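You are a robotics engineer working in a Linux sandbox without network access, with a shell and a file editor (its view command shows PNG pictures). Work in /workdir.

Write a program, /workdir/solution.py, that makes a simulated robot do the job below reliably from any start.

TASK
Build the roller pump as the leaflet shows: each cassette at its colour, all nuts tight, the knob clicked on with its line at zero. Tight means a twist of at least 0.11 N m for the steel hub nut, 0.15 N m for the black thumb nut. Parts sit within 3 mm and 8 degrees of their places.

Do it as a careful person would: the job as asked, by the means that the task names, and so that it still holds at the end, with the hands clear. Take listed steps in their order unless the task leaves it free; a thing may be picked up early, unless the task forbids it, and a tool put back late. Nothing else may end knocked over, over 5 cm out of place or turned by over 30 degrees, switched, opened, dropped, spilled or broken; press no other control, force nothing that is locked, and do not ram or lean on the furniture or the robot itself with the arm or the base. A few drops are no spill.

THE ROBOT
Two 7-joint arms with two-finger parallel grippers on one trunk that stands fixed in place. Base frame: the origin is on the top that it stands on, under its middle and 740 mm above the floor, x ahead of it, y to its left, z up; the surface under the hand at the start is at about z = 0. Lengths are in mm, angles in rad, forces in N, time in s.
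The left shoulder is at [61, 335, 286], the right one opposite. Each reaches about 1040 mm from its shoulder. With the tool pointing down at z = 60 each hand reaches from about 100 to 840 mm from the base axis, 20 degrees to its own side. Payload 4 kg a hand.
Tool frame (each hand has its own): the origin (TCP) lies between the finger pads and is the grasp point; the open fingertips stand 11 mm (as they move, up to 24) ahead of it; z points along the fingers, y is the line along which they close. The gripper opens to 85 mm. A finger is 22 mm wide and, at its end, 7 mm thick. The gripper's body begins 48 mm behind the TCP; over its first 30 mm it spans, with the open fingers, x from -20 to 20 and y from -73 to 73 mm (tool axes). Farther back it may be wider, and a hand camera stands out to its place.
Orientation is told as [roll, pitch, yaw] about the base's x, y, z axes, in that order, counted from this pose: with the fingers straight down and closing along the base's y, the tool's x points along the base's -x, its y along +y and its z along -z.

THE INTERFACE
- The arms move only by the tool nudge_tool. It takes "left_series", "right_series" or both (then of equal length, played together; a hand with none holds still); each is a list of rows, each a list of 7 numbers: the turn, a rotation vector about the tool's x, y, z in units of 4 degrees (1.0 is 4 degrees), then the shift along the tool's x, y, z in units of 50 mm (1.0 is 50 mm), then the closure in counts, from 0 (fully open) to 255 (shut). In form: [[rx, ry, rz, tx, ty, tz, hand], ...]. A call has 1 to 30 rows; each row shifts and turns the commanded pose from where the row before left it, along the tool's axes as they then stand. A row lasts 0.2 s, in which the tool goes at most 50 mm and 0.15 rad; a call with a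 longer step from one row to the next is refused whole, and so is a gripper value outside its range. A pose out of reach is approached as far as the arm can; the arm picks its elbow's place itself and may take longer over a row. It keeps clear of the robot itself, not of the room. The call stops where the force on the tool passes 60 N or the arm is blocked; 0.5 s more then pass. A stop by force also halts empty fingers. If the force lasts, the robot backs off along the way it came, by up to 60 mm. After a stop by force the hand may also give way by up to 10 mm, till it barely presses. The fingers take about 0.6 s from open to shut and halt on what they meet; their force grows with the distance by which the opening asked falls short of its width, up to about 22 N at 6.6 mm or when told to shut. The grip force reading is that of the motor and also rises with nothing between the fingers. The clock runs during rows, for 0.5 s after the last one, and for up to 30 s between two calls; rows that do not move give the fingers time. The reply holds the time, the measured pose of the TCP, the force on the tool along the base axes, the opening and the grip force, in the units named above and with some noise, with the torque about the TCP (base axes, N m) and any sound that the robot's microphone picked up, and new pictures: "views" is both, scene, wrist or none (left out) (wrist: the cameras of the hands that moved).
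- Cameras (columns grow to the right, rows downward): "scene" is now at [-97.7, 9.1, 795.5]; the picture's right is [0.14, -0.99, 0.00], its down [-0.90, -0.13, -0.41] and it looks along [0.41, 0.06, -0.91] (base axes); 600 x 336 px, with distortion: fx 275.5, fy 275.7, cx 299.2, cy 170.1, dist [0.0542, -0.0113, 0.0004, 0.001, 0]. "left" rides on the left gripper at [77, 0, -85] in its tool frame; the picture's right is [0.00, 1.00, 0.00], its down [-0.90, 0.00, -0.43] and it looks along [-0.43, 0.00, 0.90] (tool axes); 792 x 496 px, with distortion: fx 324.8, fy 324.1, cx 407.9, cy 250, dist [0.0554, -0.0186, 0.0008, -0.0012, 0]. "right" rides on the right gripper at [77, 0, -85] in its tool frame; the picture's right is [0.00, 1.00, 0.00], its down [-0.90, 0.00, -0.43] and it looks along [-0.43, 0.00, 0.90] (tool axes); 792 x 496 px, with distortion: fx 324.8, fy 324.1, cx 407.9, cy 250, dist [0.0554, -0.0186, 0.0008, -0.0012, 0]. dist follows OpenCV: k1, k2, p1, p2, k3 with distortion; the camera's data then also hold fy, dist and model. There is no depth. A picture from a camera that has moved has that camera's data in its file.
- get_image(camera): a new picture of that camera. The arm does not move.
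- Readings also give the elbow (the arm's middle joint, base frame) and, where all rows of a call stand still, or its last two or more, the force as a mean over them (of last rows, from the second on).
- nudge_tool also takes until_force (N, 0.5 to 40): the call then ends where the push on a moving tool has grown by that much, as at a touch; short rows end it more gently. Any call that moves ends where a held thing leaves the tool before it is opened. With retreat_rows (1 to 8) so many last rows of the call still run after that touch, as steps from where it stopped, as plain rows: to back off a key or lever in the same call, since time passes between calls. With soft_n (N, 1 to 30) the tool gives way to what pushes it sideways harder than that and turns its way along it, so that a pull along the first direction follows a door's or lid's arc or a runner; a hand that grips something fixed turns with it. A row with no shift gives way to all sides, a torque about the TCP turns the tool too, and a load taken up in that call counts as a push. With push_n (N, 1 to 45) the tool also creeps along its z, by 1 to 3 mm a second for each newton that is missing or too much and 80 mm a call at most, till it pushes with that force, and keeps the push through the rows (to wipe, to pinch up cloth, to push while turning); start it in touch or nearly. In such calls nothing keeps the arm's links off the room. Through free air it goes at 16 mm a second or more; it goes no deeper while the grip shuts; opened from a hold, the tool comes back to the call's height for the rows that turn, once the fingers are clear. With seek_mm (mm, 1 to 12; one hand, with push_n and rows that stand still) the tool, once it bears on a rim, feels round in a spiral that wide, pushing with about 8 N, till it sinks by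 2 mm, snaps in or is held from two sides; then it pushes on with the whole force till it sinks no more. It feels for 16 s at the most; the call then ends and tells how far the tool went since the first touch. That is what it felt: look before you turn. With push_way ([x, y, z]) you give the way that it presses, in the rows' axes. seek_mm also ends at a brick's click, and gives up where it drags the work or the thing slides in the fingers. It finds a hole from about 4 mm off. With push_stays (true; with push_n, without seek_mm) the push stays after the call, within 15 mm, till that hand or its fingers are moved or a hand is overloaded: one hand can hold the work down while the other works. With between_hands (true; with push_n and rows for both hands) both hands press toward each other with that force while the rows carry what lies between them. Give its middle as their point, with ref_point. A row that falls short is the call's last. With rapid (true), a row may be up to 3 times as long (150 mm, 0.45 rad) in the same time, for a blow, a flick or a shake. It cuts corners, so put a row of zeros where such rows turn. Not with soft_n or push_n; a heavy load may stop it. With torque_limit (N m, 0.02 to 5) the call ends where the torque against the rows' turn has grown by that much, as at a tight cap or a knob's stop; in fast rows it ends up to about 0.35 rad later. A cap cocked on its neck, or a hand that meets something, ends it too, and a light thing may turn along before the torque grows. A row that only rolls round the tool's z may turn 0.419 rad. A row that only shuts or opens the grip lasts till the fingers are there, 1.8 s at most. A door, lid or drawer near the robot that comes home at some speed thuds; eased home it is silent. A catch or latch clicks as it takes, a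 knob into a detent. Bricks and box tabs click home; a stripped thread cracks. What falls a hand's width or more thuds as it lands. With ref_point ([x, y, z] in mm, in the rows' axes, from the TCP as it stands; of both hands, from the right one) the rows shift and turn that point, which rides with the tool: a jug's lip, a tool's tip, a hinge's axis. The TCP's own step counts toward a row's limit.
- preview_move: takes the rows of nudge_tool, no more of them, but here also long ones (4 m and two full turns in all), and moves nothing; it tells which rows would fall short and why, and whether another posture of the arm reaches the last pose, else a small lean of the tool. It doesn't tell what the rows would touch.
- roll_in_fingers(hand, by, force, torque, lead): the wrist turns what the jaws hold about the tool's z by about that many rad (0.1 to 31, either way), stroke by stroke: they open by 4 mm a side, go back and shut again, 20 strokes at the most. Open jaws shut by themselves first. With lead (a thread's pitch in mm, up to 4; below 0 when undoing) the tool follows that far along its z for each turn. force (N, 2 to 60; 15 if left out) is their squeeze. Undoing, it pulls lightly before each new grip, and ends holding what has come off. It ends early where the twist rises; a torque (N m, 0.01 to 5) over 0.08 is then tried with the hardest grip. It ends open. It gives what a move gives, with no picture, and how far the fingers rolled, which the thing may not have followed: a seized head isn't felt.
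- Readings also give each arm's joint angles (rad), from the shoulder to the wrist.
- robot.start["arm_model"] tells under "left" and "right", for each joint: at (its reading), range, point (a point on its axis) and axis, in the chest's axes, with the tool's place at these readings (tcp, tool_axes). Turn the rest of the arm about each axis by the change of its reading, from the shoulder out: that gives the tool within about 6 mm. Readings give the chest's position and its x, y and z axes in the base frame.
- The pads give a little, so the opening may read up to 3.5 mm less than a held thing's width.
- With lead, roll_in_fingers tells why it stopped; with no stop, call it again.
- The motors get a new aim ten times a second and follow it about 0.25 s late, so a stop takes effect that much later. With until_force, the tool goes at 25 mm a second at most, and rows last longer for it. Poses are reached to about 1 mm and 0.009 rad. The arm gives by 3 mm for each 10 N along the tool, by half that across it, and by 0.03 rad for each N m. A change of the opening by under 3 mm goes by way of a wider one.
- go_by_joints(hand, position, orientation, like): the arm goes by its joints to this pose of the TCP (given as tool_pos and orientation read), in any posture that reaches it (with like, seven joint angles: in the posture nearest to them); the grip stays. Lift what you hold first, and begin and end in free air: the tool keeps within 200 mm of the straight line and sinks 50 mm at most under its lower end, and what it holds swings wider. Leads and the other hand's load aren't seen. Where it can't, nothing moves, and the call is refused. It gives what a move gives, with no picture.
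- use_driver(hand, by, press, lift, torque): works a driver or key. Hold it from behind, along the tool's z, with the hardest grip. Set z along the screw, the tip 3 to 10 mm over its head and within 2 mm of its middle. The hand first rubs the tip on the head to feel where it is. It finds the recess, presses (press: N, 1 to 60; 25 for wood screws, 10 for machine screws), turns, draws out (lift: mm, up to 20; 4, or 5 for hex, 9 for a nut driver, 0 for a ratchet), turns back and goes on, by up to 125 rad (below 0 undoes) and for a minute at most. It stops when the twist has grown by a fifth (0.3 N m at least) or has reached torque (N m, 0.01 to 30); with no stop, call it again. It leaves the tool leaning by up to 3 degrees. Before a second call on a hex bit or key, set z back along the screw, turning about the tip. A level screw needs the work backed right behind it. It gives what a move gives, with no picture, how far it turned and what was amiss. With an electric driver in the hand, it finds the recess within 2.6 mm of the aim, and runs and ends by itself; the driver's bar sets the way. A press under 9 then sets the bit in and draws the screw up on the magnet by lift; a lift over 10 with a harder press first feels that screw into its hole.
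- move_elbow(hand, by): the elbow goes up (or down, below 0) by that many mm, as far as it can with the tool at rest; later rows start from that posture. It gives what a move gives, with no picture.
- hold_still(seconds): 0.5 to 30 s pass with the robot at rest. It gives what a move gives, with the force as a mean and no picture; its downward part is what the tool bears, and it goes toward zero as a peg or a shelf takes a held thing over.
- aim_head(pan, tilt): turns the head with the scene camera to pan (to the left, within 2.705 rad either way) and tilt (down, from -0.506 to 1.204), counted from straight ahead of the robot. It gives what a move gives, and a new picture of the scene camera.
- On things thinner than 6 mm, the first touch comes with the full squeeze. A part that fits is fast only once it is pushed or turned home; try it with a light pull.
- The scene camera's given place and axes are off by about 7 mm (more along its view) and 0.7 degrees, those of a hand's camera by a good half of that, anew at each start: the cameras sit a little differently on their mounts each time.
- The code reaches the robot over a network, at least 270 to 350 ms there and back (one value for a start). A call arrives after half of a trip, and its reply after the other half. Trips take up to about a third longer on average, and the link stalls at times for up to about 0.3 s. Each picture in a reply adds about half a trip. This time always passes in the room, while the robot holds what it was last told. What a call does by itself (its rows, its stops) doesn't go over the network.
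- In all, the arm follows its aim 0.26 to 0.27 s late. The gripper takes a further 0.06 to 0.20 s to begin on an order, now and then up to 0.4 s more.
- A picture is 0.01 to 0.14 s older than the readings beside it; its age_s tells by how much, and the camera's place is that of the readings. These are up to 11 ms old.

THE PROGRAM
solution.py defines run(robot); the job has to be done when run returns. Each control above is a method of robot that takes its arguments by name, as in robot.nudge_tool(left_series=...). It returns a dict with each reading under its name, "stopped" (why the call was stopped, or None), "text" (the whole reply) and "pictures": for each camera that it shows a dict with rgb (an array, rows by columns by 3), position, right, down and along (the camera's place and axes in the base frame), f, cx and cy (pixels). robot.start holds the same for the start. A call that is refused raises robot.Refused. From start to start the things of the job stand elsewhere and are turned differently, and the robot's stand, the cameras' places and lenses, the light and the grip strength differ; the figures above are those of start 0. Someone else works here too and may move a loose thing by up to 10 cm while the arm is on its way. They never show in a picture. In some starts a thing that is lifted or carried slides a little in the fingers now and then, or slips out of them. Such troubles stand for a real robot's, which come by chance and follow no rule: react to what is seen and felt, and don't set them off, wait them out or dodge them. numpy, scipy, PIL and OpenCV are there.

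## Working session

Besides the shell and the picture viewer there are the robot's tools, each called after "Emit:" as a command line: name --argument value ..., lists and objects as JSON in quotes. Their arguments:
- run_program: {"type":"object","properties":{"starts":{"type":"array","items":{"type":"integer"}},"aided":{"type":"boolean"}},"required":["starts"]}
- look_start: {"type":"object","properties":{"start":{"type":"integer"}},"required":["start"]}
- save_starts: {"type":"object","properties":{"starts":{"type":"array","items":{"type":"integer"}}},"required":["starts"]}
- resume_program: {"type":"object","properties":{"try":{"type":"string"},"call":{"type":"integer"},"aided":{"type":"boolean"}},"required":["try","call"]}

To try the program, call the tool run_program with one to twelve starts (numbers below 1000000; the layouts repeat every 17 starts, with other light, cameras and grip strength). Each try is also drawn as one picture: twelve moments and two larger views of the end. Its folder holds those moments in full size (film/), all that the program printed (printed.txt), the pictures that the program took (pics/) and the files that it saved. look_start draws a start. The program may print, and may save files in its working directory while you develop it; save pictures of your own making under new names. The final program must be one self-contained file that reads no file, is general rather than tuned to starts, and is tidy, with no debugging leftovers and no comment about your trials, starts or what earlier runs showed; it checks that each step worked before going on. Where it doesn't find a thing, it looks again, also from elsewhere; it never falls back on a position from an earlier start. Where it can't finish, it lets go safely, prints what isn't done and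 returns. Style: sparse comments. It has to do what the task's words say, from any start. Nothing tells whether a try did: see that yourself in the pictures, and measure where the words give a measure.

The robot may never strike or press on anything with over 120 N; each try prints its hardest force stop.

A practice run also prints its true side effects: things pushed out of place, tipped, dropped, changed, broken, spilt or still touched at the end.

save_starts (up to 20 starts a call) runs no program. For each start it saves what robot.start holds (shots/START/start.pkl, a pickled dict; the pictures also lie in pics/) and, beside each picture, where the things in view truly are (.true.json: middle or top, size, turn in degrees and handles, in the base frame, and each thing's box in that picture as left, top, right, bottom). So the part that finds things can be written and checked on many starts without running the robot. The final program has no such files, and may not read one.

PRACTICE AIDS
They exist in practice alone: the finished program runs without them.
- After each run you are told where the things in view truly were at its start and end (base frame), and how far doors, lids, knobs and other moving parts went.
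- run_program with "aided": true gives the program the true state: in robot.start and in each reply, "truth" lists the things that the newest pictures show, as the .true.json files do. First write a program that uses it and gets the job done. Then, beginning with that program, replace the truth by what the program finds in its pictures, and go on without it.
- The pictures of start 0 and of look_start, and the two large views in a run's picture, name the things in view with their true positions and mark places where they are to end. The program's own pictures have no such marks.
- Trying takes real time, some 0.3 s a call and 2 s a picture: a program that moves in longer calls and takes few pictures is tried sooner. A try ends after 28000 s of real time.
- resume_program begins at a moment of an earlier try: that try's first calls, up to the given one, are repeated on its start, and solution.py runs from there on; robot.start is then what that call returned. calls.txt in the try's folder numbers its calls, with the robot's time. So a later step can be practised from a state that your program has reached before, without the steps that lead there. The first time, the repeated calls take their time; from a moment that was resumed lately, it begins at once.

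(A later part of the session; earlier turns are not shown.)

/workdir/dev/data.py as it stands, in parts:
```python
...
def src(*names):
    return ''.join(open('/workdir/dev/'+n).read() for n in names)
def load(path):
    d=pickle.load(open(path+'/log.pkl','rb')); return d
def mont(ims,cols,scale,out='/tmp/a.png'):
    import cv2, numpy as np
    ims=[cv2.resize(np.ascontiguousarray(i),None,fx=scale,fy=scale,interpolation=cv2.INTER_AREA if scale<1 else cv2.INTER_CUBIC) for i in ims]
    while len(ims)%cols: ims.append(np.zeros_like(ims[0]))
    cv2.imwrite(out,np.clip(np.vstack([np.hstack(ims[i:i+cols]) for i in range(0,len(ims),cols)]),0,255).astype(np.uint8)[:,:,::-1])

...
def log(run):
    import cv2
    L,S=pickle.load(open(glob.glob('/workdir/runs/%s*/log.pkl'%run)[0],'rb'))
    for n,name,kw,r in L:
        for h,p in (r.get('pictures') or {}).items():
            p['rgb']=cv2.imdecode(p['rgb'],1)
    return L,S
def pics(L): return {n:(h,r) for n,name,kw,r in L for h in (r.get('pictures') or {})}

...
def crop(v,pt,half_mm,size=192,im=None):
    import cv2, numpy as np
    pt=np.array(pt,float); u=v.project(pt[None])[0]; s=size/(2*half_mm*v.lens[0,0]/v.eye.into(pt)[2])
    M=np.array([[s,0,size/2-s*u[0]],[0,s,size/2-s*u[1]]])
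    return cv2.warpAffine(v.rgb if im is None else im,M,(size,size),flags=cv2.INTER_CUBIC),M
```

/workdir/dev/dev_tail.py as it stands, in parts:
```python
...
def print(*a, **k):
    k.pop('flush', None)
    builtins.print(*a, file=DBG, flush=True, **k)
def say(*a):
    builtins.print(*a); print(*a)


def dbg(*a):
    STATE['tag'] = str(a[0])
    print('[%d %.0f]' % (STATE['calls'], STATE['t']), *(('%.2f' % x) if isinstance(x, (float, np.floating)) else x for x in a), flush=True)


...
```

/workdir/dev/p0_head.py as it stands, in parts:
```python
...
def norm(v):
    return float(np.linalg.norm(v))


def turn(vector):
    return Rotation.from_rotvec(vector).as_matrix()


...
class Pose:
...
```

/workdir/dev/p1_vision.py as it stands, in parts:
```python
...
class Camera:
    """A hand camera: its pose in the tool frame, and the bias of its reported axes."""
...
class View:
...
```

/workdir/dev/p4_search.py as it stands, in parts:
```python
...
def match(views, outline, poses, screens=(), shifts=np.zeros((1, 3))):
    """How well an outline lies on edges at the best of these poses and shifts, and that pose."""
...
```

View /tmp/a.png

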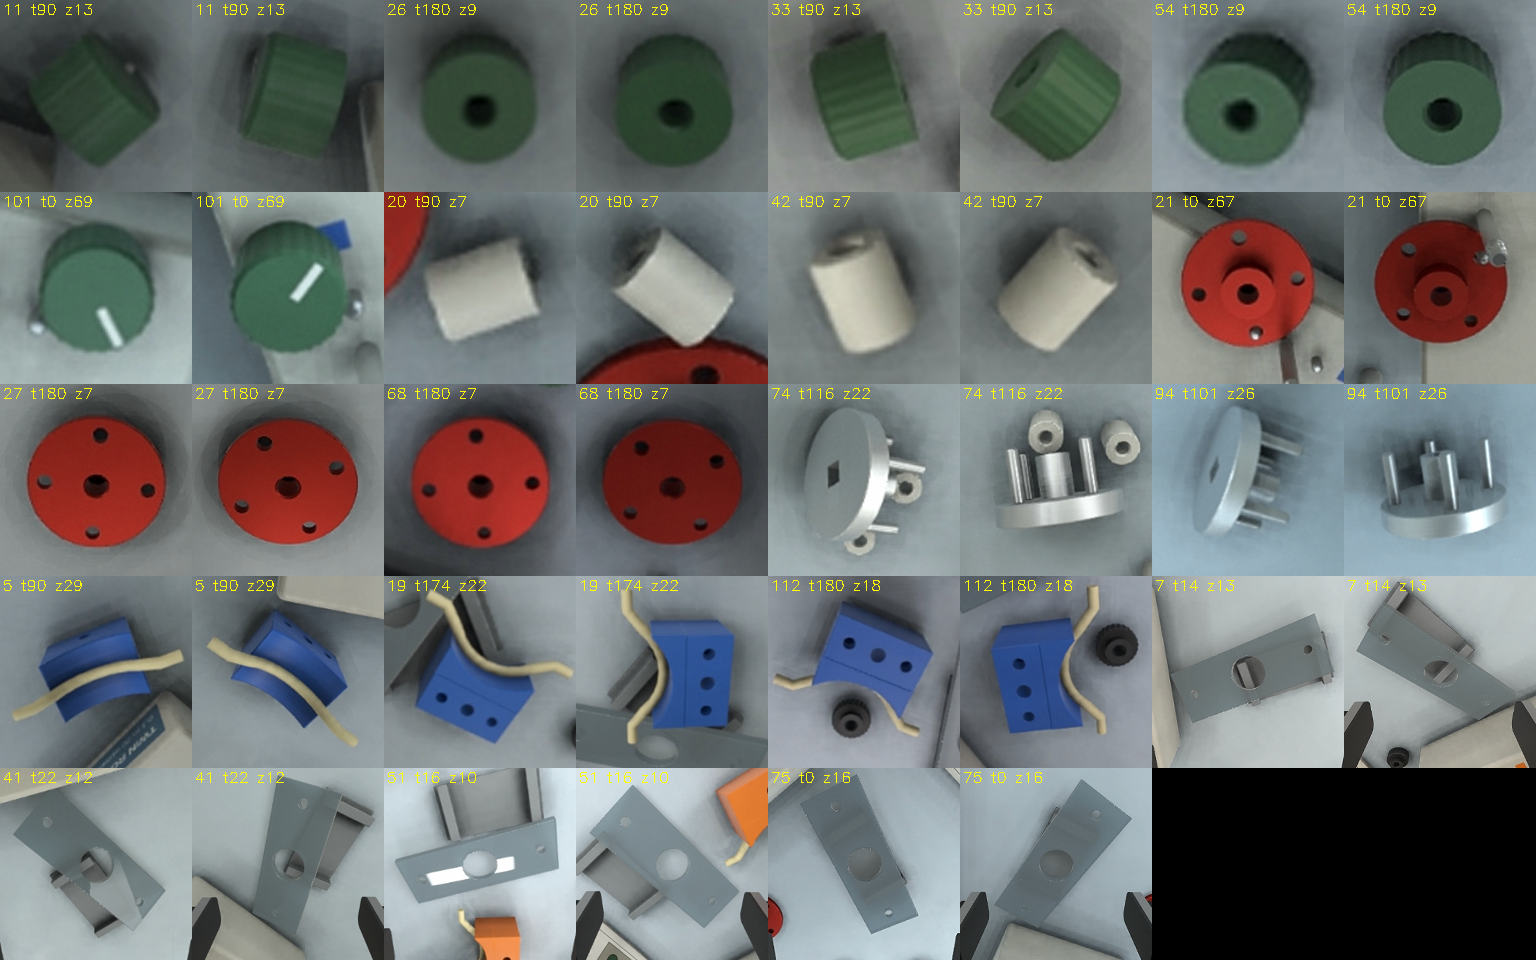

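```bash
cd /workdir/dev
grep -n "blocked\|leant\|lean" ../runs/010_start112/printed.txt | head -5 | cut -c1-330; grep -n -B3 -A3 "joint 1" ../runs/010_start104/printed.txt ../runs/010_start111/printed.txt | grep -v spot | cut -c1-260 | head -40
python - <<'E'
import pickle,numpy as np
np.set_printoptions(precision=2,suppress=True,linewidth=200)
L,S=pickle.load(open('/workdir/runs/010_start112/log.pkl','rb'))
k=[i for i,(n,name,kw,r) in enumerate(L) if r.get('stopped') and 'blocked' in r['stopped']]
print([L[i][0] for i in k])
for n,name,kw,r in L[k[0]-14:k[0]+2]:
    if 'left_tool_pos' in r: print(n,name,[ (a,len(b)) if isinstance(b,list) else b for a,b in kw.items()],r['left_tool_pos'],r['left_joint angles'],r['left_elbow'])
print(pickle.load(open('/workdir/shots/0/start.pkl','rb'))['arm_model']['left'])
E
```

```text
471:   <398 nudge_tool> the left upper arm leant on something, up to 57 N | hardest press of base, trunk or arm so far: 54 N | stops so far: 1 | stopped in row 10 (left hand): the arm was blocked (upper arm on something outside); the commanded pose is now the measured one
472:Trouble: the left hand was stopped: stopped in row 10 (left hand): the arm was blocked (upper arm on something outside); the commanded pose is now the measured one
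475:   <399 nudge_tool> the left upper arm leant on something, up to 5 N | hardest press of base, trunk or arm so far: 54 N | stops so far: 1
476:   <400 nudge_tool> the left upper arm leant on something, up to 5 N | hardest press of base, trunk or arm so far: 54 N | stops so far: 1
477:   <401 nudge_tool> the left upper arm leant on something, up to 5 N | hardest press of base, trunk or arm so far: 54 N | stops so far: 1
../runs/010_start104/printed.txt-93-[158 329] close [-0.81  0.09  0.  ] -0.54 0.70
../runs/010_start104/printed.txt-94-[161 333] shut 21.90 [-0.42  0.18 -0.78] [-0.26  0.15 -0.27]
../runs/010_start104/printed.txt-95-[161 333] held [ 6.86  0.14 32.36] [-0.12 -0.01  0.27] 0.69
../runs/010_start104/printed.txt:96:   <163 nudge_tool> right hand out of reach, approached as far as the arm can: row 5 (row 5: joint 1 at its end (1 is at the shoulder); short by 19.0 mm and 0.0 rad)
../runs/010_start104/printed.txt-97-Trouble: the right hand fell short of its aim
../runs/010_start104/printed.txt-98-[163 338]   at right [ 297.9 -518.5  109.6] [14.69 19.35] 21.90 [-1.1 -1.1 -0.6]
../runs/010_start104/printed.txt:99:   <166 nudge_tool> right hand out of reach, approached as far as the arm can: row 1 (row 1: joint 1 at its end (1 is at the shoulder); short by 19.0 mm and 0.0 rad)
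../runs/010_start104/printed.txt-100-Trouble: the right hand fell short of its aim
--
../runs/010_start111/printed.txt-125-[220 460] close [-0.54 -0.17  0.  ] 0.58 0.72
../runs/010_start111/printed.txt-126-[225 468] shut 52.10 [-0.76  0.08 -0.48] [-0.13 -0.17  0.15]
../runs/010_start111/printed.txt-127-[225 468] held [ 6.86  0.48 37.  ] [-1.66 -0.38  1.52] 0.98
../runs/010_start111/printed.txt:128:   <227 nudge_tool> right hand out of reach, approached as far as the arm can: row 4 (row 4: joint 1 at its end (1 is at the shoulder); short by 23.0 mm and 0.017 rad)
../runs/010_start111/printed.txt-129-Trouble: the right hand fell short of its aim
../runs/010_start111/printed.txt-130-[227 472]   at right [ 275.3 -501.8  118.4] [16.25 17.54] 52.10 [-0.6  0.1 -0.7]
../runs/010_start111/printed.txt:131:   <230 nudge_tool> right hand out of reach, approached as far as the arm can: row 1 (row 1: joint 1 at its end (1 is at the shoulder); short by 19.0 mm and 0.017 rad)
../runs/010_start111/printed.txt-132-Trouble: the right hand fell short of its aim
--
../runs/010_start111/printed.txt-176-[261 556] pushed {'seek_mm': 3} [ 0.12 -0.89 -0.  ] [-0.37 -3.28  4.08]
../runs/010_start111/printed.txt-177-[265 561] seated [-0.61 -0.1   0.  ] 0.39 0.66
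../runs/010_start111/printed.txt-178-[265 561] CHECKPOINT seat 7
../runs/010_start111/printed.txt:179:   <266 preview_move> right hand would fall short: row 4, 5 (row 4: joint 1 at its end (1 is at the shoulder); short by 49.0 mm and 0.175 rad; another posture of the arm reaches the last pose)
../runs/010_start111/printed.txt:180:   <267 preview_move> right hand would fall short: row 4, 5 (row 4: joint 1 at its end (1 is at the shoulder); short by 22.0 mm and 0.07 rad; another posture of the arm reaches the last pose)
../runs/010_start111/printed.txt-181-[268 561] bring out orange cassette [ 119.98 -458.64    0.  ] right 14.90 32 [ 27.18 -23.61] 208.15
../runs/010_start111/printed.txt-182-   <270 move_elbow> right hand out of reach, approached as far as the arm can: row 1
../runs/010_start111/printed.txt-183-[271 573] sight [-0.71 -0.79  0.  ] -0.50 0.70 0.59
[398, 402, 403, 594]
384 nudge_tool [('right_series', 16)] [528.6, 329.3, 400.0] [0.525, 0.463, 0.953, 1.114, -0.377, 1.733, -0.213] [228.1, 243.1, 659.4]
385 move_elbow ['right', 100] [528.5, 329.4, 400.1] [0.527, 0.461, 0.953, 1.114, -0.375, 1.733, -0.213] [228.1, 243.1, 659.4]
386 nudge_tool [('right_series', 1), 'wrist'] [528.6, 329.3, 400.0] [0.527, 0.461, 0.953, 1.114, -0.377, 1.733, -0.213] [228.1, 243.1, 659.4]
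387 nudge_tool [('right_series', 20)] [528.6, 329.3, 400.1] [0.527, 0.461, 0.953, 1.114, -0.375, 1.733, -0.213] [228.1, 243.1, 659.4]
388 nudge_tool [('right_series', 1), 'wrist'] [528.6, 329.3, 400.0] [0.527, 0.461, 0.953, 1.114, -0.375, 1.733, -0.213] [228.1, 243.1, 659.4]
389 nudge_tool [('right_series', 6)] [528.5, 329.3, 399.9] [0.527, 0.461, 0.953, 1.114, -0.375, 1.733, -0.213] [228.1, 243.1, 659.4]
390 nudge_tool [('right_series', 1), 'wrist'] [528.5, 329.3, 399.9] [0.527, 0.461, 0.953, 1.114, -0.375, 1.733, -0.213] [228.1, 243.1, 659.4]
391 nudge_tool [('right_series', 18)] [528.5, 329.3, 400.0] [0.527, 0.461, 0.953, 1.114, -0.375, 1.731, -0.213] [228.1, 243.1, 659.4]
392 nudge_tool [('left_series', 7)] [311.9, 117.2, 315.3] [1.48, 0.052, 0.833, 1.796, -0.038, 1.304, -1.339] [68.1, 303.1, 704.6]
393 nudge_tool [('left_series', 1), 'wrist'] [312.6, 117.5, 315.5] [1.477, 0.052, 0.834, 1.794, -0.04, 1.306, -1.333] [68.1, 303.1, 704.6]
394 nudge_tool [('left_series', 20)] [314.2, 117.0, 313.6] [1.349, 0.065, 0.705, 1.787, -0.042, 1.307, 1.464] [74.7, 300.4, 703.8]
395 nudge_tool [('left_series', 1), 'wrist'] [314.2, 116.9, 313.6] [1.349, 0.065, 0.707, 1.787, -0.042, 1.307, 1.461] [74.7, 300.4, 703.8]
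396 nudge_tool [('left_series', 16)] [100.5, 104.1, 313.7] [1.501, -0.183, 0.091, 2.0, 0.017, 1.325, -1.239] [61.1, 405.9, 701.4]
397 nudge_tool [('left_series', 1), 'wrist'] [100.5, 103.6, 314.2] [1.501, -0.183, 0.091, 1.997, 0.016, 1.326, -1.239] [61.1, 405.9, 701.4]
398 nudge_tool [('left_series', 14)] [223.7, 345.4, 314.7] [1.164, -0.559, 0.628, 2.114, 0.316, 1.513, -1.197] [-21.4, 534.3, 645.1]
399 nudge_tool [('left_series', 2)] [223.6, 345.3, 314.7] [1.162, -0.559, 0.627, 2.114, 0.316, 1.513, -1.199] [-21.4, 534.3, 645.1]
{'at': [0.2789, 0.21642, 0.77789, 1.49889, -0.15184, 1.48807, -2.64173], 'range': [[-3.05433, 3.05433], [-2.19911, 2.19911], [-3.05433, 3.05433], [0.03491, 2.53073], [-3.05433, 3.05433], [-2.04204, 2.04204], [-3.05433, 3.05433]], 'point': [[60.0, 330.0, -128.3], [61.5, 335.2, 0.0], [106.7, 328.9, 205.5], [153.1, 310.8, 410.0], [338.3, 404.8, 391.9], [431.1, 455.3, 383.1], [431.2, 455.1, 215.7]], 'axis': [[0.0, 0.0, -1.0], [0.2753, 0.9614, 0.0], [0.2065, -0.0591, 0.9767], [-0.4628, 0.8735, 0.1507], [0.8747, 0.4777, -0.0825], [-0.4793, 0.8776, -0.0001], [0.0002, 0.0, -1.0]], 'slides': [False, False, False, False, False, False, False], 'tcp': [431.2, 455.1, 73.6], 'tool_axes': [[-1.0, 0.0, -0.0002], [0.0, 1.0, 0.0], [0.0002, 0.0, -1.0]]}
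```

```bash
cd /workdir/dev; ls ../runs/010_start112/film; python - <<'E'
from data import *
import cv2,numpy as np
L,S=log('010_start112'); P=pics(L)
ims=[]
for n in [k for k in P if 395<k<420][:3]+[k for k in P if k<12][:3]:
    h,r=P[n]; im=r['pictures'][h]['rgb'].copy(); print(n,h,r[h+'_tool_pos'],r[h+'_orientation']); ims.append(im)
f=cv2.imread(sorted(glob.glob('/workdir/runs/010_start112/film/*'))[5])[:,:,::-1]; print(f.shape)
ims.append(cv2.resize(f,(792,496)))
f=cv2.imread('/workdir/shots/10/pics/000_scene.png')[:,:,::-1]; ims.append(cv2.resize(f,(792,496)))
f=cv2.imread('/workdir/shots/10/pics/000_left.png')[:,:,::-1]; ims.append(cv2.resize(f,(792,496)))
mont(ims,3,0.62)
E
```

```text
00_0s.png
01_67s.png
02_141s.png
03_245s.png
04_380s.png
05_613s.png
06_878s.png
07_1197s.png
08_1485s.png
09_1849s.png
10_2287s.png
11_2743s.png
397 left [100.5, 103.6, 314.2] [0.0, 0.0, 2.965]
401 left [223.6, 345.3, 314.7] [-0.014, -0.006, -2.579]
406 left [221.9, 365.4, 240.3] [-0.003, 0.004, -1.477]
6 left [473.3, 257.6, 316.5] [-0.002, -0.002, -0.7]
8 left [194.9, 95.7, 312.6] [-0.004, -0.002, 2.098]
10 left [350.1, 330.6, 315.9] [0.0, -0.005, 3.136]
(400, 640, 3)
```

View /tmp/a.png

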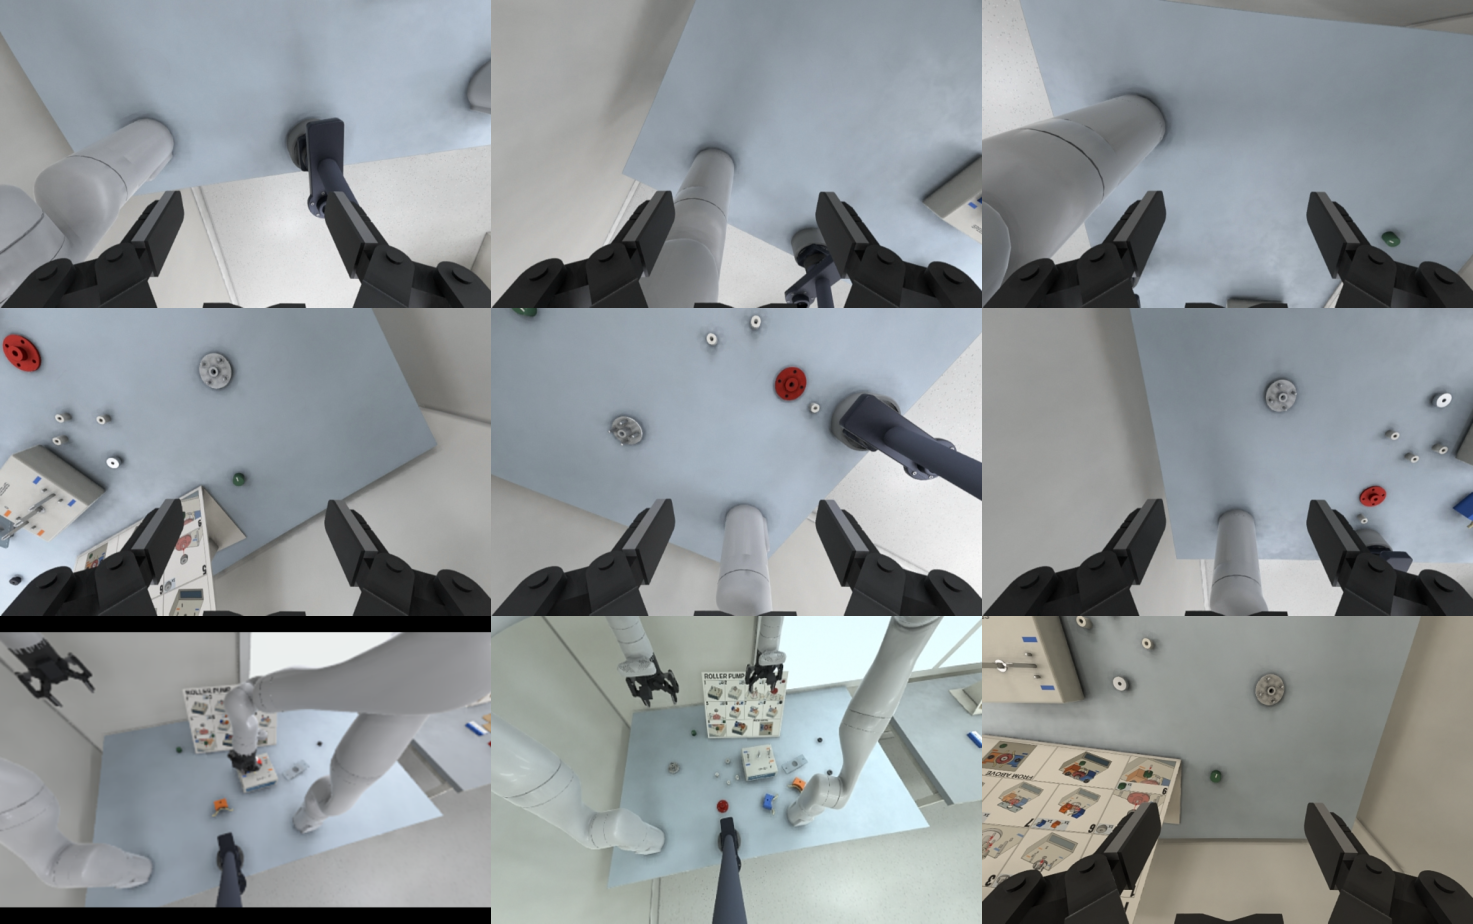

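```bash
cd /workdir/dev; python - <<'E'
import pickle,numpy as np,glob
np.set_printoptions(precision=2,suppress=True,linewidth=200)
L,S=pickle.load(open('/workdir/runs/010_start104/log.pkl','rb'))
last=None
for n,name,kw,r in L[:175]:
    if 'right_tool_pos' in r:
        q=np.array(r['right_joint angles'])
        if last is None or np.abs(q-last).max()>0.25 or name=='move_elbow' and kw['hand']=='right': print(n,name[:6],np.round(r['right_tool_pos']),np.round(r['right_orientation'],1),q,np.round(r['right_elbow'])); last=q
E={'left':[],'right':[]}
for d in glob.glob('/workdir/runs/01[01]_*'):
    L,S=pickle.load(open(d+'/log.pkl','rb'))
    for h in E: E[h]+=[list(r[h+'_elbow'])+list(r[h+'_joint angles']) for n,name,kw,r in L if h+'_elbow' in r]
for h in E: print(h); print(np.percentile(E[h],[0,0.5,5,50,95,99.5,100],axis=0))
E
```

```text
1 nudge_ [ 468. -276.  356.] [0. 0. 0.] [-0.59  0.43 -1.11  1.4   0.38  1.54  2.64] [ 194. -430.  673.]
2 nudge_ [ 530. -330.  399.] [-0.   0.  -2.6] [-0.25  0.42 -0.43  1.07  0.17  1.69  0.39] [ 219. -375.  672.]
11 nudge_ [ 453. -400.  316.] [ 0.  -0.  -0.7] [-0.82  0.33 -0.88  1.56  0.27  1.36  2.35] [ 144. -431.  684.]
13 nudge_ [ 266. -536.  316.] [ 0.  -0.   2.4] [-1.07 -0.02 -0.27  1.85 -0.01  1.31  0.02] [  49. -324.  706.]
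15 nudge_ [ 347. -280.  315.] [ 0. -0. -3.] [-0.67 -0.01 -0.82  1.84 -0.01  1.31  0.03] [  50. -329.  708.]
17 nudge_ [192. -97. 316.] [ 0.  -0.  -2.1] [-0.38 -0.23 -1.15  1.89 -0.21  1.35  0.34] [ -37. -300.  695.]
19 nudge_ [ 367. -230.  150.] [0.  0.  2.4] [-1.95 -0.59 -1.8   2.11 -0.7   1.01 -0.26] [ 138. -101.  629.]
20 move_e [ 366. -229.  151.] [0.  0.  2.4] [-2.44 -0.3  -2.57  2.12 -0.23  0.77 -0.78] [ 150. -233.  687.]
22 nudge_ [ 367. -174.  152.] [-0.   0.  -2.4] [-2.31 -0.34 -2.59  2.06 -0.25  0.81  0.65] [ 142. -212.  684.]
24 nudge_ [ 310. -174.  153.] [ 0.   0.  -0.8] [-2.2  -0.24 -2.59  2.2  -0.18  0.74  2.09] [ 107. -237.  694.]
26 nudge_ [ 532. -328.  399.] [ 0.  -0.  -2.6] [-2.68 -0.52 -2.15  1.05 -0.43  1.77  0.9 ] [ 244. -220.  650.]
107 nudge_ [356.  10. 135.] [-0.   0.  -2.4] [-1.8  -0.66 -2.29  1.74 -0.58  1.01  0.5 ] [104. -71. 614.]
108 move_e [357.  10. 135.] [-0.   0.  -2.4] [-2.05 -0.56 -2.7   1.75 -0.3   0.9   0.26] [ 149. -124.  641.]
118 nudge_ [ 319. -202.  166.] [ 0.  -0.   3.1] [-1.98 -0.27 -2.22  2.18 -0.28  0.83 -0.07] [  91. -216.  693.]
129 nudge_ [ 533. -328.  400.] [ 0.  -0.  -2.6] [-2.73 -0.48 -2.29  1.05 -0.35  1.75  0.84] [ 237. -238.  657.]
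154 nudge_ [ 293. -380.  130.] [-0.  -0.4  2.5] [-2.82 -0.65 -2.08  2.07 -0.53  1.25  0.45] [ 299. -234.  616.]
155 move_e [ 294. -380.  130.] [-0.  -0.4  2.5] [-3.   -0.53 -2.37  2.08 -0.4   1.15  0.27] [ 274. -282.  648.]
157 nudge_ [ 265. -359.   49.] [ 0.  -0.4  2.5] [-2.9  -0.78 -2.24  2.24 -0.72  0.99  0.59] [ 347. -244.  583.]
162 nudge_ [ 290. -376.  129.] [-0.  -0.4  2.5] [-2.8  -0.66 -2.04  2.09 -0.55  1.25  0.47] [ 304. -228.  616.]
163 nudge_ [ 298. -518.  110.] [ 0.  -0.4  2.5] [-3.06 -1.23 -1.55  1.85 -0.85  1.68  1.11] [ 457. -291.  420.]
168 nudge_ [ 314. -537.  242.] [0.  0.  2.5] [-2.87 -0.92 -1.2   1.93 -0.83  1.63  1.12] [ 381. -230.  535.]
169 move_e [ 314. -537.  242.] [ 0.  -0.   2.5] [-2.78 -0.57 -1.51  1.92 -0.59  1.31  0.76] [ 275. -237.  635.]
171 nudge_ [ 285. -540.  239.] [-0.   0.   0.9] [-2.9  -0.91 -1.15  1.98 -0.81  1.62 -0.35] [ 385. -242.  538.]
172 move_e [ 286. -540.  239.] [-0.   0.   0.9] [-2.78 -0.56 -1.45  1.98 -0.58  1.29 -0.71] [ 270. -240.  638.]
175 nudge_ [ 303. -527.  136.] [ 0.   0.  -2.4] [-3.02 -0.52 -1.96  2.16 -0.64  0.88  2.16] [ 271. -291.  649.]
left
[[-205.1   -75.5   404.     -0.89   -0.89   -1.6     0.55   -0.95    0.13   -2.9 ]
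 [ -19.2   -11.7   480.7    -0.23   -0.54   -0.79    0.79   -0.63    0.18   -2.63]
 [  61.1    56.26  568.1     0.04   -0.18   -0.34    1.08   -0.35    0.47   -1.34]
 [ 219.    288.9   671.2     0.38    0.4     0.31    1.1    -0.11    1.68   -0.37]
 [ 267.2   372.    700.38    1.73    0.84    1.35    2.22    0.3     1.72    0.94]
 [ 332.7   482.22  707.7     2.84    1.09    2.61    2.42    0.58    1.77    2.1 ]
 [ 419.5   653.8   709.8     3.05    1.27    2.72    2.48    0.98    1.83    2.79]]
right
[[-233.   -633.6   360.     -3.07   -1.38   -2.95    0.48   -1.26    0.14   -2.39]
 [-120.24 -540.5   458.61   -3.06   -1.06   -2.9     0.8    -1.08    0.21   -2.12]
 [  43.5  -411.16  563.     -2.7    -0.56   -2.5     1.05   -0.52    0.51   -1.32]
 [ 215.9  -298.8   673.4     0.14    0.38    0.02    1.27   -0.04    1.35    0.5 ]
 [ 281.8   -49.2   704.4     2.27    0.8     2.1     2.29    0.36    1.74    1.34]
 [ 401.03   19.06  707.9     2.89    1.11    2.66    2.45    0.63    1.78    2.69]
 [ 457.3    74.    710.6     3.05    1.2     2.91    2.5     0.98    1.97    2.93]]
```

```bash
cd /workdir/dev; grep -v "  spot" ../runs/010_start109/printed.txt | awk '/^\[191 /,/^\[283 /' | grep -v "force on the tool changed" | cut -c1-170 | head -64; python - <<'E'
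import pickle,numpy as np
L,S=pickle.load(open('/workdir/runs/010_start109/log.pkl','rb'))
for n,name,kw,r in L[185:285]:
    if r.get('pictures'):
        print(n,[(t['name'][-5:],t['yaw'],t['centre'][2],t['tilt']) for t in r['truth'] if t['name'] in('rotor plate','pump rotor')], np.round(np.degrees(r['left_orientation'])))
E
```

```text
186 [('rotor', 3.0, 77.0, 0), ('plate', 21.0, 7.0, 0)] [ 0. -0. 92.]
189 [('rotor', 3.0, 77.0, 0), ('plate', 21.0, 7.0, 0)] [-0.  0. 92.]
192 [('rotor', 3.0, 77.0, 0), ('plate', 21.0, 7.0, 0)] [  0.   0. 142.]
194 [('rotor', 3.0, 77.0, 0), ('plate', 21.0, 7.0, 0)] [ -0.  -0. 141.]
199 [('rotor', 3.0, 77.0, 0), ('plate', 21.0, 7.0, 0)] [  0.   0. 142.]
202 [('rotor', 3.0, 77.0, 0), ('plate', 12.0, 144.0, 0)] [  0.   0. 124.]
206 [('rotor', 3.0, 77.0, 0), ('plate', 15.0, 118.0, 0)] [  0.  -0. 127.]
214 [('rotor', 3.0, 77.0, 0), ('plate', 17.0, 119.0, 0)] [  0.   0. 129.]
221 [('rotor', 2.0, 77.0, 0), ('plate', 17.0, 144.0, 2)] [  0.  -0. 129.]
224 [('rotor', 2.0, 77.0, 0), ('plate', 19.0, 120.0, 1)] [  0.   2. 132.]
231 [('rotor', 1.0, 77.0, 0), ('plate', 18.0, 140.0, 1)] [ -0.   2. 131.]
238 [('rotor', 1.0, 77.0, 0), ('plate', 18.0, 120.0, 1)] [ -0.   2. 130.]
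249 [('rotor', 0.0, 77.0, 0), ('plate', 17.0, 33.0, 0)] [  0.   2. 129.]
256 [('rotor', 0.0, 77.0, 0), ('plate', 17.0, 7.0, 0)] [   0.    0. -149.]
262 [('rotor', 0.0, 77.0, 0), ('plate', 17.0, 7.0, 0)] [  0.  -0. 137.]
264 [('rotor', 0.0, 77.0, 0), ('plate', 17.0, 7.0, 0)] [  0.  -0. 137.]
268 [('rotor', 0.0, 77.0, 0), ('plate', 17.0, 7.0, 0)] [  0.  -0. 137.]
271 [('rotor', 0.0, 77.0, 0), ('plate', 2.0, 143.0, 0)] [  0.  -0. 122.]
277 [('rotor', 0.0, 77.0, 0), ('plate', 2.0, 119.0, 0)] [  0.  -0. 122.]
280 [('rotor', 6.0, 77.0, 0), ('plate', 7.0, 96.0, 0)] [  0.  -0. 121.]
283 [('rotor', 5.0, 77.0, 0), ('plate', 6.0, 96.0, 0)] [  0.  -1. 121.]
```

```bash
cd /workdir/dev; grep -v "  spot" ../runs/010_start109/printed.txt | grep -A42 "plan plate" | grep -v "force on the tool changed" | cut -c1-170 | head -44; cat > s6.py <<'E'
from data import *
exec(src('p0_head.py','p1_vision.py','p2_parts.py','p3_arm.py','p4_search.py','dev_truth.py'))
L,S=log('010_start109'); P=pics(L)
ims=[]
for n in (192,194,199,202,206,262,264,268):
    c=dict(views=[P[n]],snap=S[0][1]); h,r=P[n]
    e,bi,_=S[0][1]['cams'][h=='right']; cam=Camera(); cam.mount=Pose(*e); cam.biases=list(bi)*8; cam.bias=turn(np.mean(bi,0))
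    v=View(r,h,cam); t=[t for t in r['truth'] if t['name']=='rotor plate'][0]
    ims.append(crop(v,t['centre'],40,300)[0])
mont(ims,4,1)
E
python s6.py
```

```text
[190 378] plan plate [385.75 319.19   0.  ] left 13.37 216.48
[192 383] sight [0.38 0.2  0.  ] -0.29 0.83 0.69
[194 386] close [-0.4  -0.15  0.  ] 1.32 0.77
[199 392] shut 21.10 [-0.11  0.16 -0.49] [ 0.38 -0.02 -0.16]
[199 392] held [-0.24 -0.15 30.29] [-0.12 -0.    0.14] 0.80
[202 400] in hand [-0.36  0.03  0.46] [-0.   -0.12  0.39] 0.71
[202 400] drive [0.34 0.04 0.  ] 0.04 0.76
[202 400] rotor [-0.67 -0.18] 5.57 0.50
[206 405] in hand [-0.42  0.05  0.53] [-0.01 -0.11  2.01] 0.68
[214 414] in hand [ 0.05 -0.   -0.06] [-0.    0.01  0.55] 0.68
[216 418] felt [0.04 0.02 3.97] [ 0.5 -0.2  0.2]
[217 421] pushed {} [ 0.04 -0.08  3.97] [-1.64  1.86  8.27]
   <218 nudge_tool> the left tool went since the first touch: [-1.4, 1.0, 0.1] | stopped in row 2 (left hand): it sank and bears again, or is held from two sides; the com
[218 428] pushed {'seek_mm': 3} [-1.46  0.92  4.17] [-1.15  1.22  7.44]
   <219 nudge_tool> the left tool went since the first touch: [0.7, 0.9, 0.0] | stopped in row 2 (left hand): it sank and bears again, or is held from two sides; the comm
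[219 436] pushed {'seek_mm': 3} [-0.16  1.12  3.87] [-0.19  1.32  7.51]
[221 438] in hand [-0.35  0.   -0.36] [-0.07 -1.59  3.61] 0.68
[221 438] drive [ 0.12 -0.06  0.  ] 0.04 0.81
[221 438] rotor [-0.7 -0.3] 4.41 0.43
[224 443] in hand [-0.02  0.01  0.02] [-0.01 -0.02  0.4 ] 0.68
[226 447] felt [-0.87 -0.31  4.11] [0.5 1.1 0.9]
[227 450] pushed {} [-0.97 -0.31  4.11] [0.06 2.2  7.99]
   <228 nudge_tool> the left tool went since the first touch: [-0.1, 0.8, -0.5]
[228 467] pushed {'seek_mm': 3} [-1.17  0.59  3.51] [-0.13  0.31  7.38]
   <229 nudge_tool> the left tool went since the first touch: [1.6, -0.5, -0.1]
[229 484] pushed {'seek_mm': 3} [0.73 0.29 3.51] [-1.49 -0.12  7.54]
[231 487] in hand [-0.08 -0.03 -0.66] [-0.03  0.62  1.19] 0.69
[231 487] drive [-0.12  0.18  0.  ] 0.00 0.83
[231 487] rotor [ 0.04 -0.08] 2.71 0.45
[238 495] in hand [-0.13 -0.03 -0.6 ] [-0.03  0.63  0.96] 0.68
[240 500] felt [-0.04  0.01  3.71] [-0.2 -0.4  0.4]
[241 502] pushed {} [ 0.26 -0.19  3.51] [-1.58  1.89  8.07]
   <242 nudge_tool> the left tool went since the first touch: [0.2, 1.9, 0.6] | stopped in row 2 (left hand): it sank and bears again, or is held from two sides; the comm
[242 519] pushed {'seek_mm': 3} [0.16 1.51 4.11] [-1.89  0.29  7.42]
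   <243 nudge_tool> the left tool went since the first touch: [-1.0, -0.3, -0.1]
[243 536] pushed {'seek_mm': 3} [-0.64  1.11  3.71] [-0.51 -0.52  7.3 ]
Trouble: the plate does not go on
[244 538]   at left [338.9  -0.1 160.7] [-1.81 -1.32] 20.10 [-0.5  0.3 -0.7]
[249 545] in hand [-0.2  -0.05 -0.58] [ 0.05  0.01 -1.61] 0.73
--
[254 552] plan plate [174.61   1.23   0.  ] left 13.23 77.46
[256 558] sight [-0.48  0.1   0.  ] 15.23 0.81 0.80
Trouble: the plate has been moved
[256 558]   at left [174.9   1.3 137.6] [ 0.05 -0.3 ] 34.90 [0.16 0.08 0.03]
```

View /tmp/a.png

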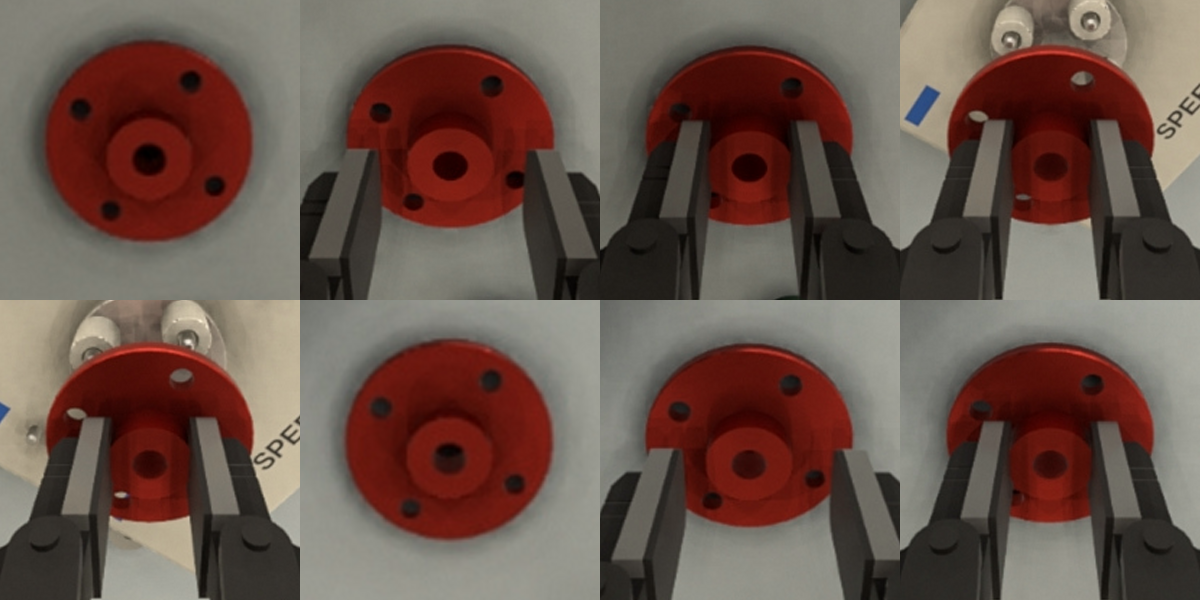

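```bash
cd /workdir/dev; python - <<'E'
import glob,re,pickle,numpy as np,collections
R=collections.defaultdict(list)
for d in sorted(glob.glob('/workdir/runs/010_*')):
    k=None
    for l in open(d+'/printed.txt'):
        m=re.match(r'\[\d+ \d+\] plan ([a-z ]+) \[',l)
        if m: k=m[1]
        m=re.match(r'\[\d+ \d+\] seated \[(.*?)\] (\S+) (\S+)',l)
        if m: R[k].append('%.2f(%.1f,%d)'%(float(m[3]),np.linalg.norm(np.array(m[1].split(),float)),float(m[2])))
    L,S=pickle.load(open(d+'/log.pkl','rb'))
    last={}
    for n,name,kw,r in L:
        for t in r.get('truth',[]): last[t['name']]=t
    D=last['pump drive']
    print(d[-3:],'drive',D['centre'][:2],D['yaw'],[(k[-7:],last[k]['yaw'],last[k]['centre'][2]) for k in ('pump rotor','rotor plate','speed knob','pump guard','blue hose cassette') if k in last])
for k,v in R.items(): print(k,' '.join(sorted(v)[:14]))
E
grep -h "felt\|pushed" ../runs/010_*/printed.txt | grep -c "seek"; grep -h "knob " ../runs/010_*/printed.txt | grep -v "plan\|spot\|bring" | cut -c1-80 | head -12
```

```text
103 drive [273.0, -50.0] -90.0 [('p rotor', -89.0, 77.0), ('r plate', 180.0, 96.0), ('ed knob', -90.0, 70.0), ('p guard', -90.0, 99.0), ('assette', 89.0, 78.0)]
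104 drive [323.0, -200.0] -90.0 [('p rotor', 4.0, 77.0), ('r plate', -176.0, 96.0), ('ed knob', -90.0, 70.0), ('p guard', 90.0, 99.0), ('assette', 90.0, 78.0)]
105 drive [323.0, 0.0] -90.0 [('p rotor', -88.0, 77.0), ('r plate', 121.0, 7.0), ('ed knob', -18.0, 9.0), ('p guard', -103.0, 16.0), ('assette', -137.0, 18.0)]
106 drive [273.0, -150.0] -90.0 [('p rotor', 1.0, 77.0), ('r plate', 90.0, 96.0), ('ed knob', -91.0, 70.0), ('p guard', -90.0, 99.0), ('assette', 90.0, 78.0)]
108 drive [273.0, -150.0] -90.0 [('p rotor', 180.0, 77.0), ('r plate', -180.0, 96.0), ('ed knob', -89.0, 70.0), ('p guard', 90.0, 99.0), ('assette', 89.0, 78.0)]
109 drive [325.0, 0.0] -90.0 [('p rotor', 3.0, 77.0), ('r plate', 3.0, 96.0), ('ed knob', -90.0, 70.0), ('p guard', -90.0, 99.0), ('assette', 90.0, 78.0)]
110 drive [273.0, -50.0] -90.0 [('p rotor', -175.0, 77.0), ('r plate', 97.0, 96.0), ('ed knob', -90.0, 70.0), ('p guard', -90.0, 99.0), ('assette', 91.0, 78.0)]
111 drive [323.0, -200.0] -90.0 [('p rotor', -4.0, 77.0), ('r plate', -4.0, 96.0), ('ed knob', -89.0, 70.0), ('p guard', 90.0, 99.0), ('assette', 90.0, 78.0)]
112 drive [322.0, -200.0] -89.0 [('p rotor', 5.0, 77.0), ('r plate', 95.0, 96.0), ('ed knob', 69.0, 9.0), ('p guard', -75.0, 11.0), ('assette', 90.0, 78.0)]
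114 drive [323.0, -100.0] -90.0 [('p rotor', -177.0, 77.0), ('r plate', 94.0, 96.0), ('ed knob', -90.0, 70.0), ('p guard', 90.0, 99.0), ('assette', 90.0, 78.0)]
115 drive [223.0, 0.0] -90.0 [('p rotor', -180.0, 77.0), ('r plate', 58.0, 7.0), ('ed knob', -151.0, 9.0), ('p guard', -88.0, 16.0), ('assette', 12.0, 18.0)]
116 drive [323.0, -100.0] -90.0 [('p rotor', 4.0, 77.0), ('r plate', -86.0, 96.0), ('ed knob', -90.0, 70.0), ('p guard', 90.0, 99.0), ('assette', 91.0, 78.0)]
rotor 0.29(0.4,0) 0.30(0.4,0) 0.30(0.7,0) 0.33(0.3,0) 0.33(0.9,0) 0.34(0.7,0) 0.38(0.6,0) 0.39(0.4,0) 0.58(0.1,0) 0.59(0.1,0) 0.64(0.1,0) 0.64(0.4,0)
roller 0.17(3.9,0) 0.19(4.7,0) 0.36(0.9,0) 0.37(0.5,0) 0.37(1.4,0) 0.40(0.2,0) 0.43(0.6,0) 0.45(0.1,0) 0.45(0.5,0) 0.46(1.1,0) 0.49(0.7,0) 0.50(0.2,0) 0.51(0.2,0) 0.51(0.3,0)
plate 0.69(0.3,1) 0.70(0.8,3) 0.72(0.2,-3) 0.72(0.8,6) 0.73(0.6,1) 0.73(0.7,2) 0.76(0.1,1) 0.76(0.2,-5) 0.76(0.5,3) 0.77(0.5,-1)
hub nut 0.57(2.6,0) 0.60(2.5,0) 0.60(2.8,0) 0.71(2.6,0) 0.79(1.5,0) 0.79(2.2,0) 0.80(1.8,0) 0.80(1.9,0) 0.80(2.0,0) 0.81(2.5,0)
blue cassette 0.65(0.3,0) 0.65(0.4,0) 0.65(0.7,0) 0.65(1.0,0) 0.66(0.6,0) 0.66(0.8,0) 0.67(0.9,0) 0.69(0.9,0) 0.70(0.4,0) 0.70(0.6,0)
orange cassette 0.61(0.3,0) 0.64(0.6,0) 0.65(0.7,0) 0.66(0.5,0) 0.66(0.5,0) 0.70(0.4,0) 0.70(0.7,0) 0.71(0.3,0) 0.72(0.5,0) 0.72(0.6,0)
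guard 0.47(0.5,0) 0.50(0.7,0) 0.53(0.1,0) 0.53(0.3,0) 0.53(0.9,0) 0.53(1.0,0) 0.54(0.6,0) 0.55(0.9,0) 0.58(0.5,0)
thumb nut 0.52(2.1,0) 0.52(2.7,0) 0.54(2.0,0) 0.56(2.2,0) 0.56(2.2,0) 0.56(2.3,0) 0.57(2.2,0) 0.57(2.5,0) 0.57(2.5,0) 0.58(2.1,0) 0.58(2.3,0) 0.58(2.3,0) 0.58(2.4,0) 0.58(2.6,0)
knob 0.56(0.5,1) 0.57(0.2,0) 0.57(0.3,0) 0.59(0.5,-1) 0.61(0.3,1) 0.68(0.4,0) 0.69(0.3,0) 0.69(0.4,0) 0.70(0.3,1)
26
[431 824] knob True  snap
[422 864] knob True  snap
[402 802] knob True  snap
[396 814] knob True  snap
[481 999] knob True  snap
[388 811] knob True  snap
[411 852] knob True  snap
[421 869] knob True  snap
[417 869] knob True  snap
```

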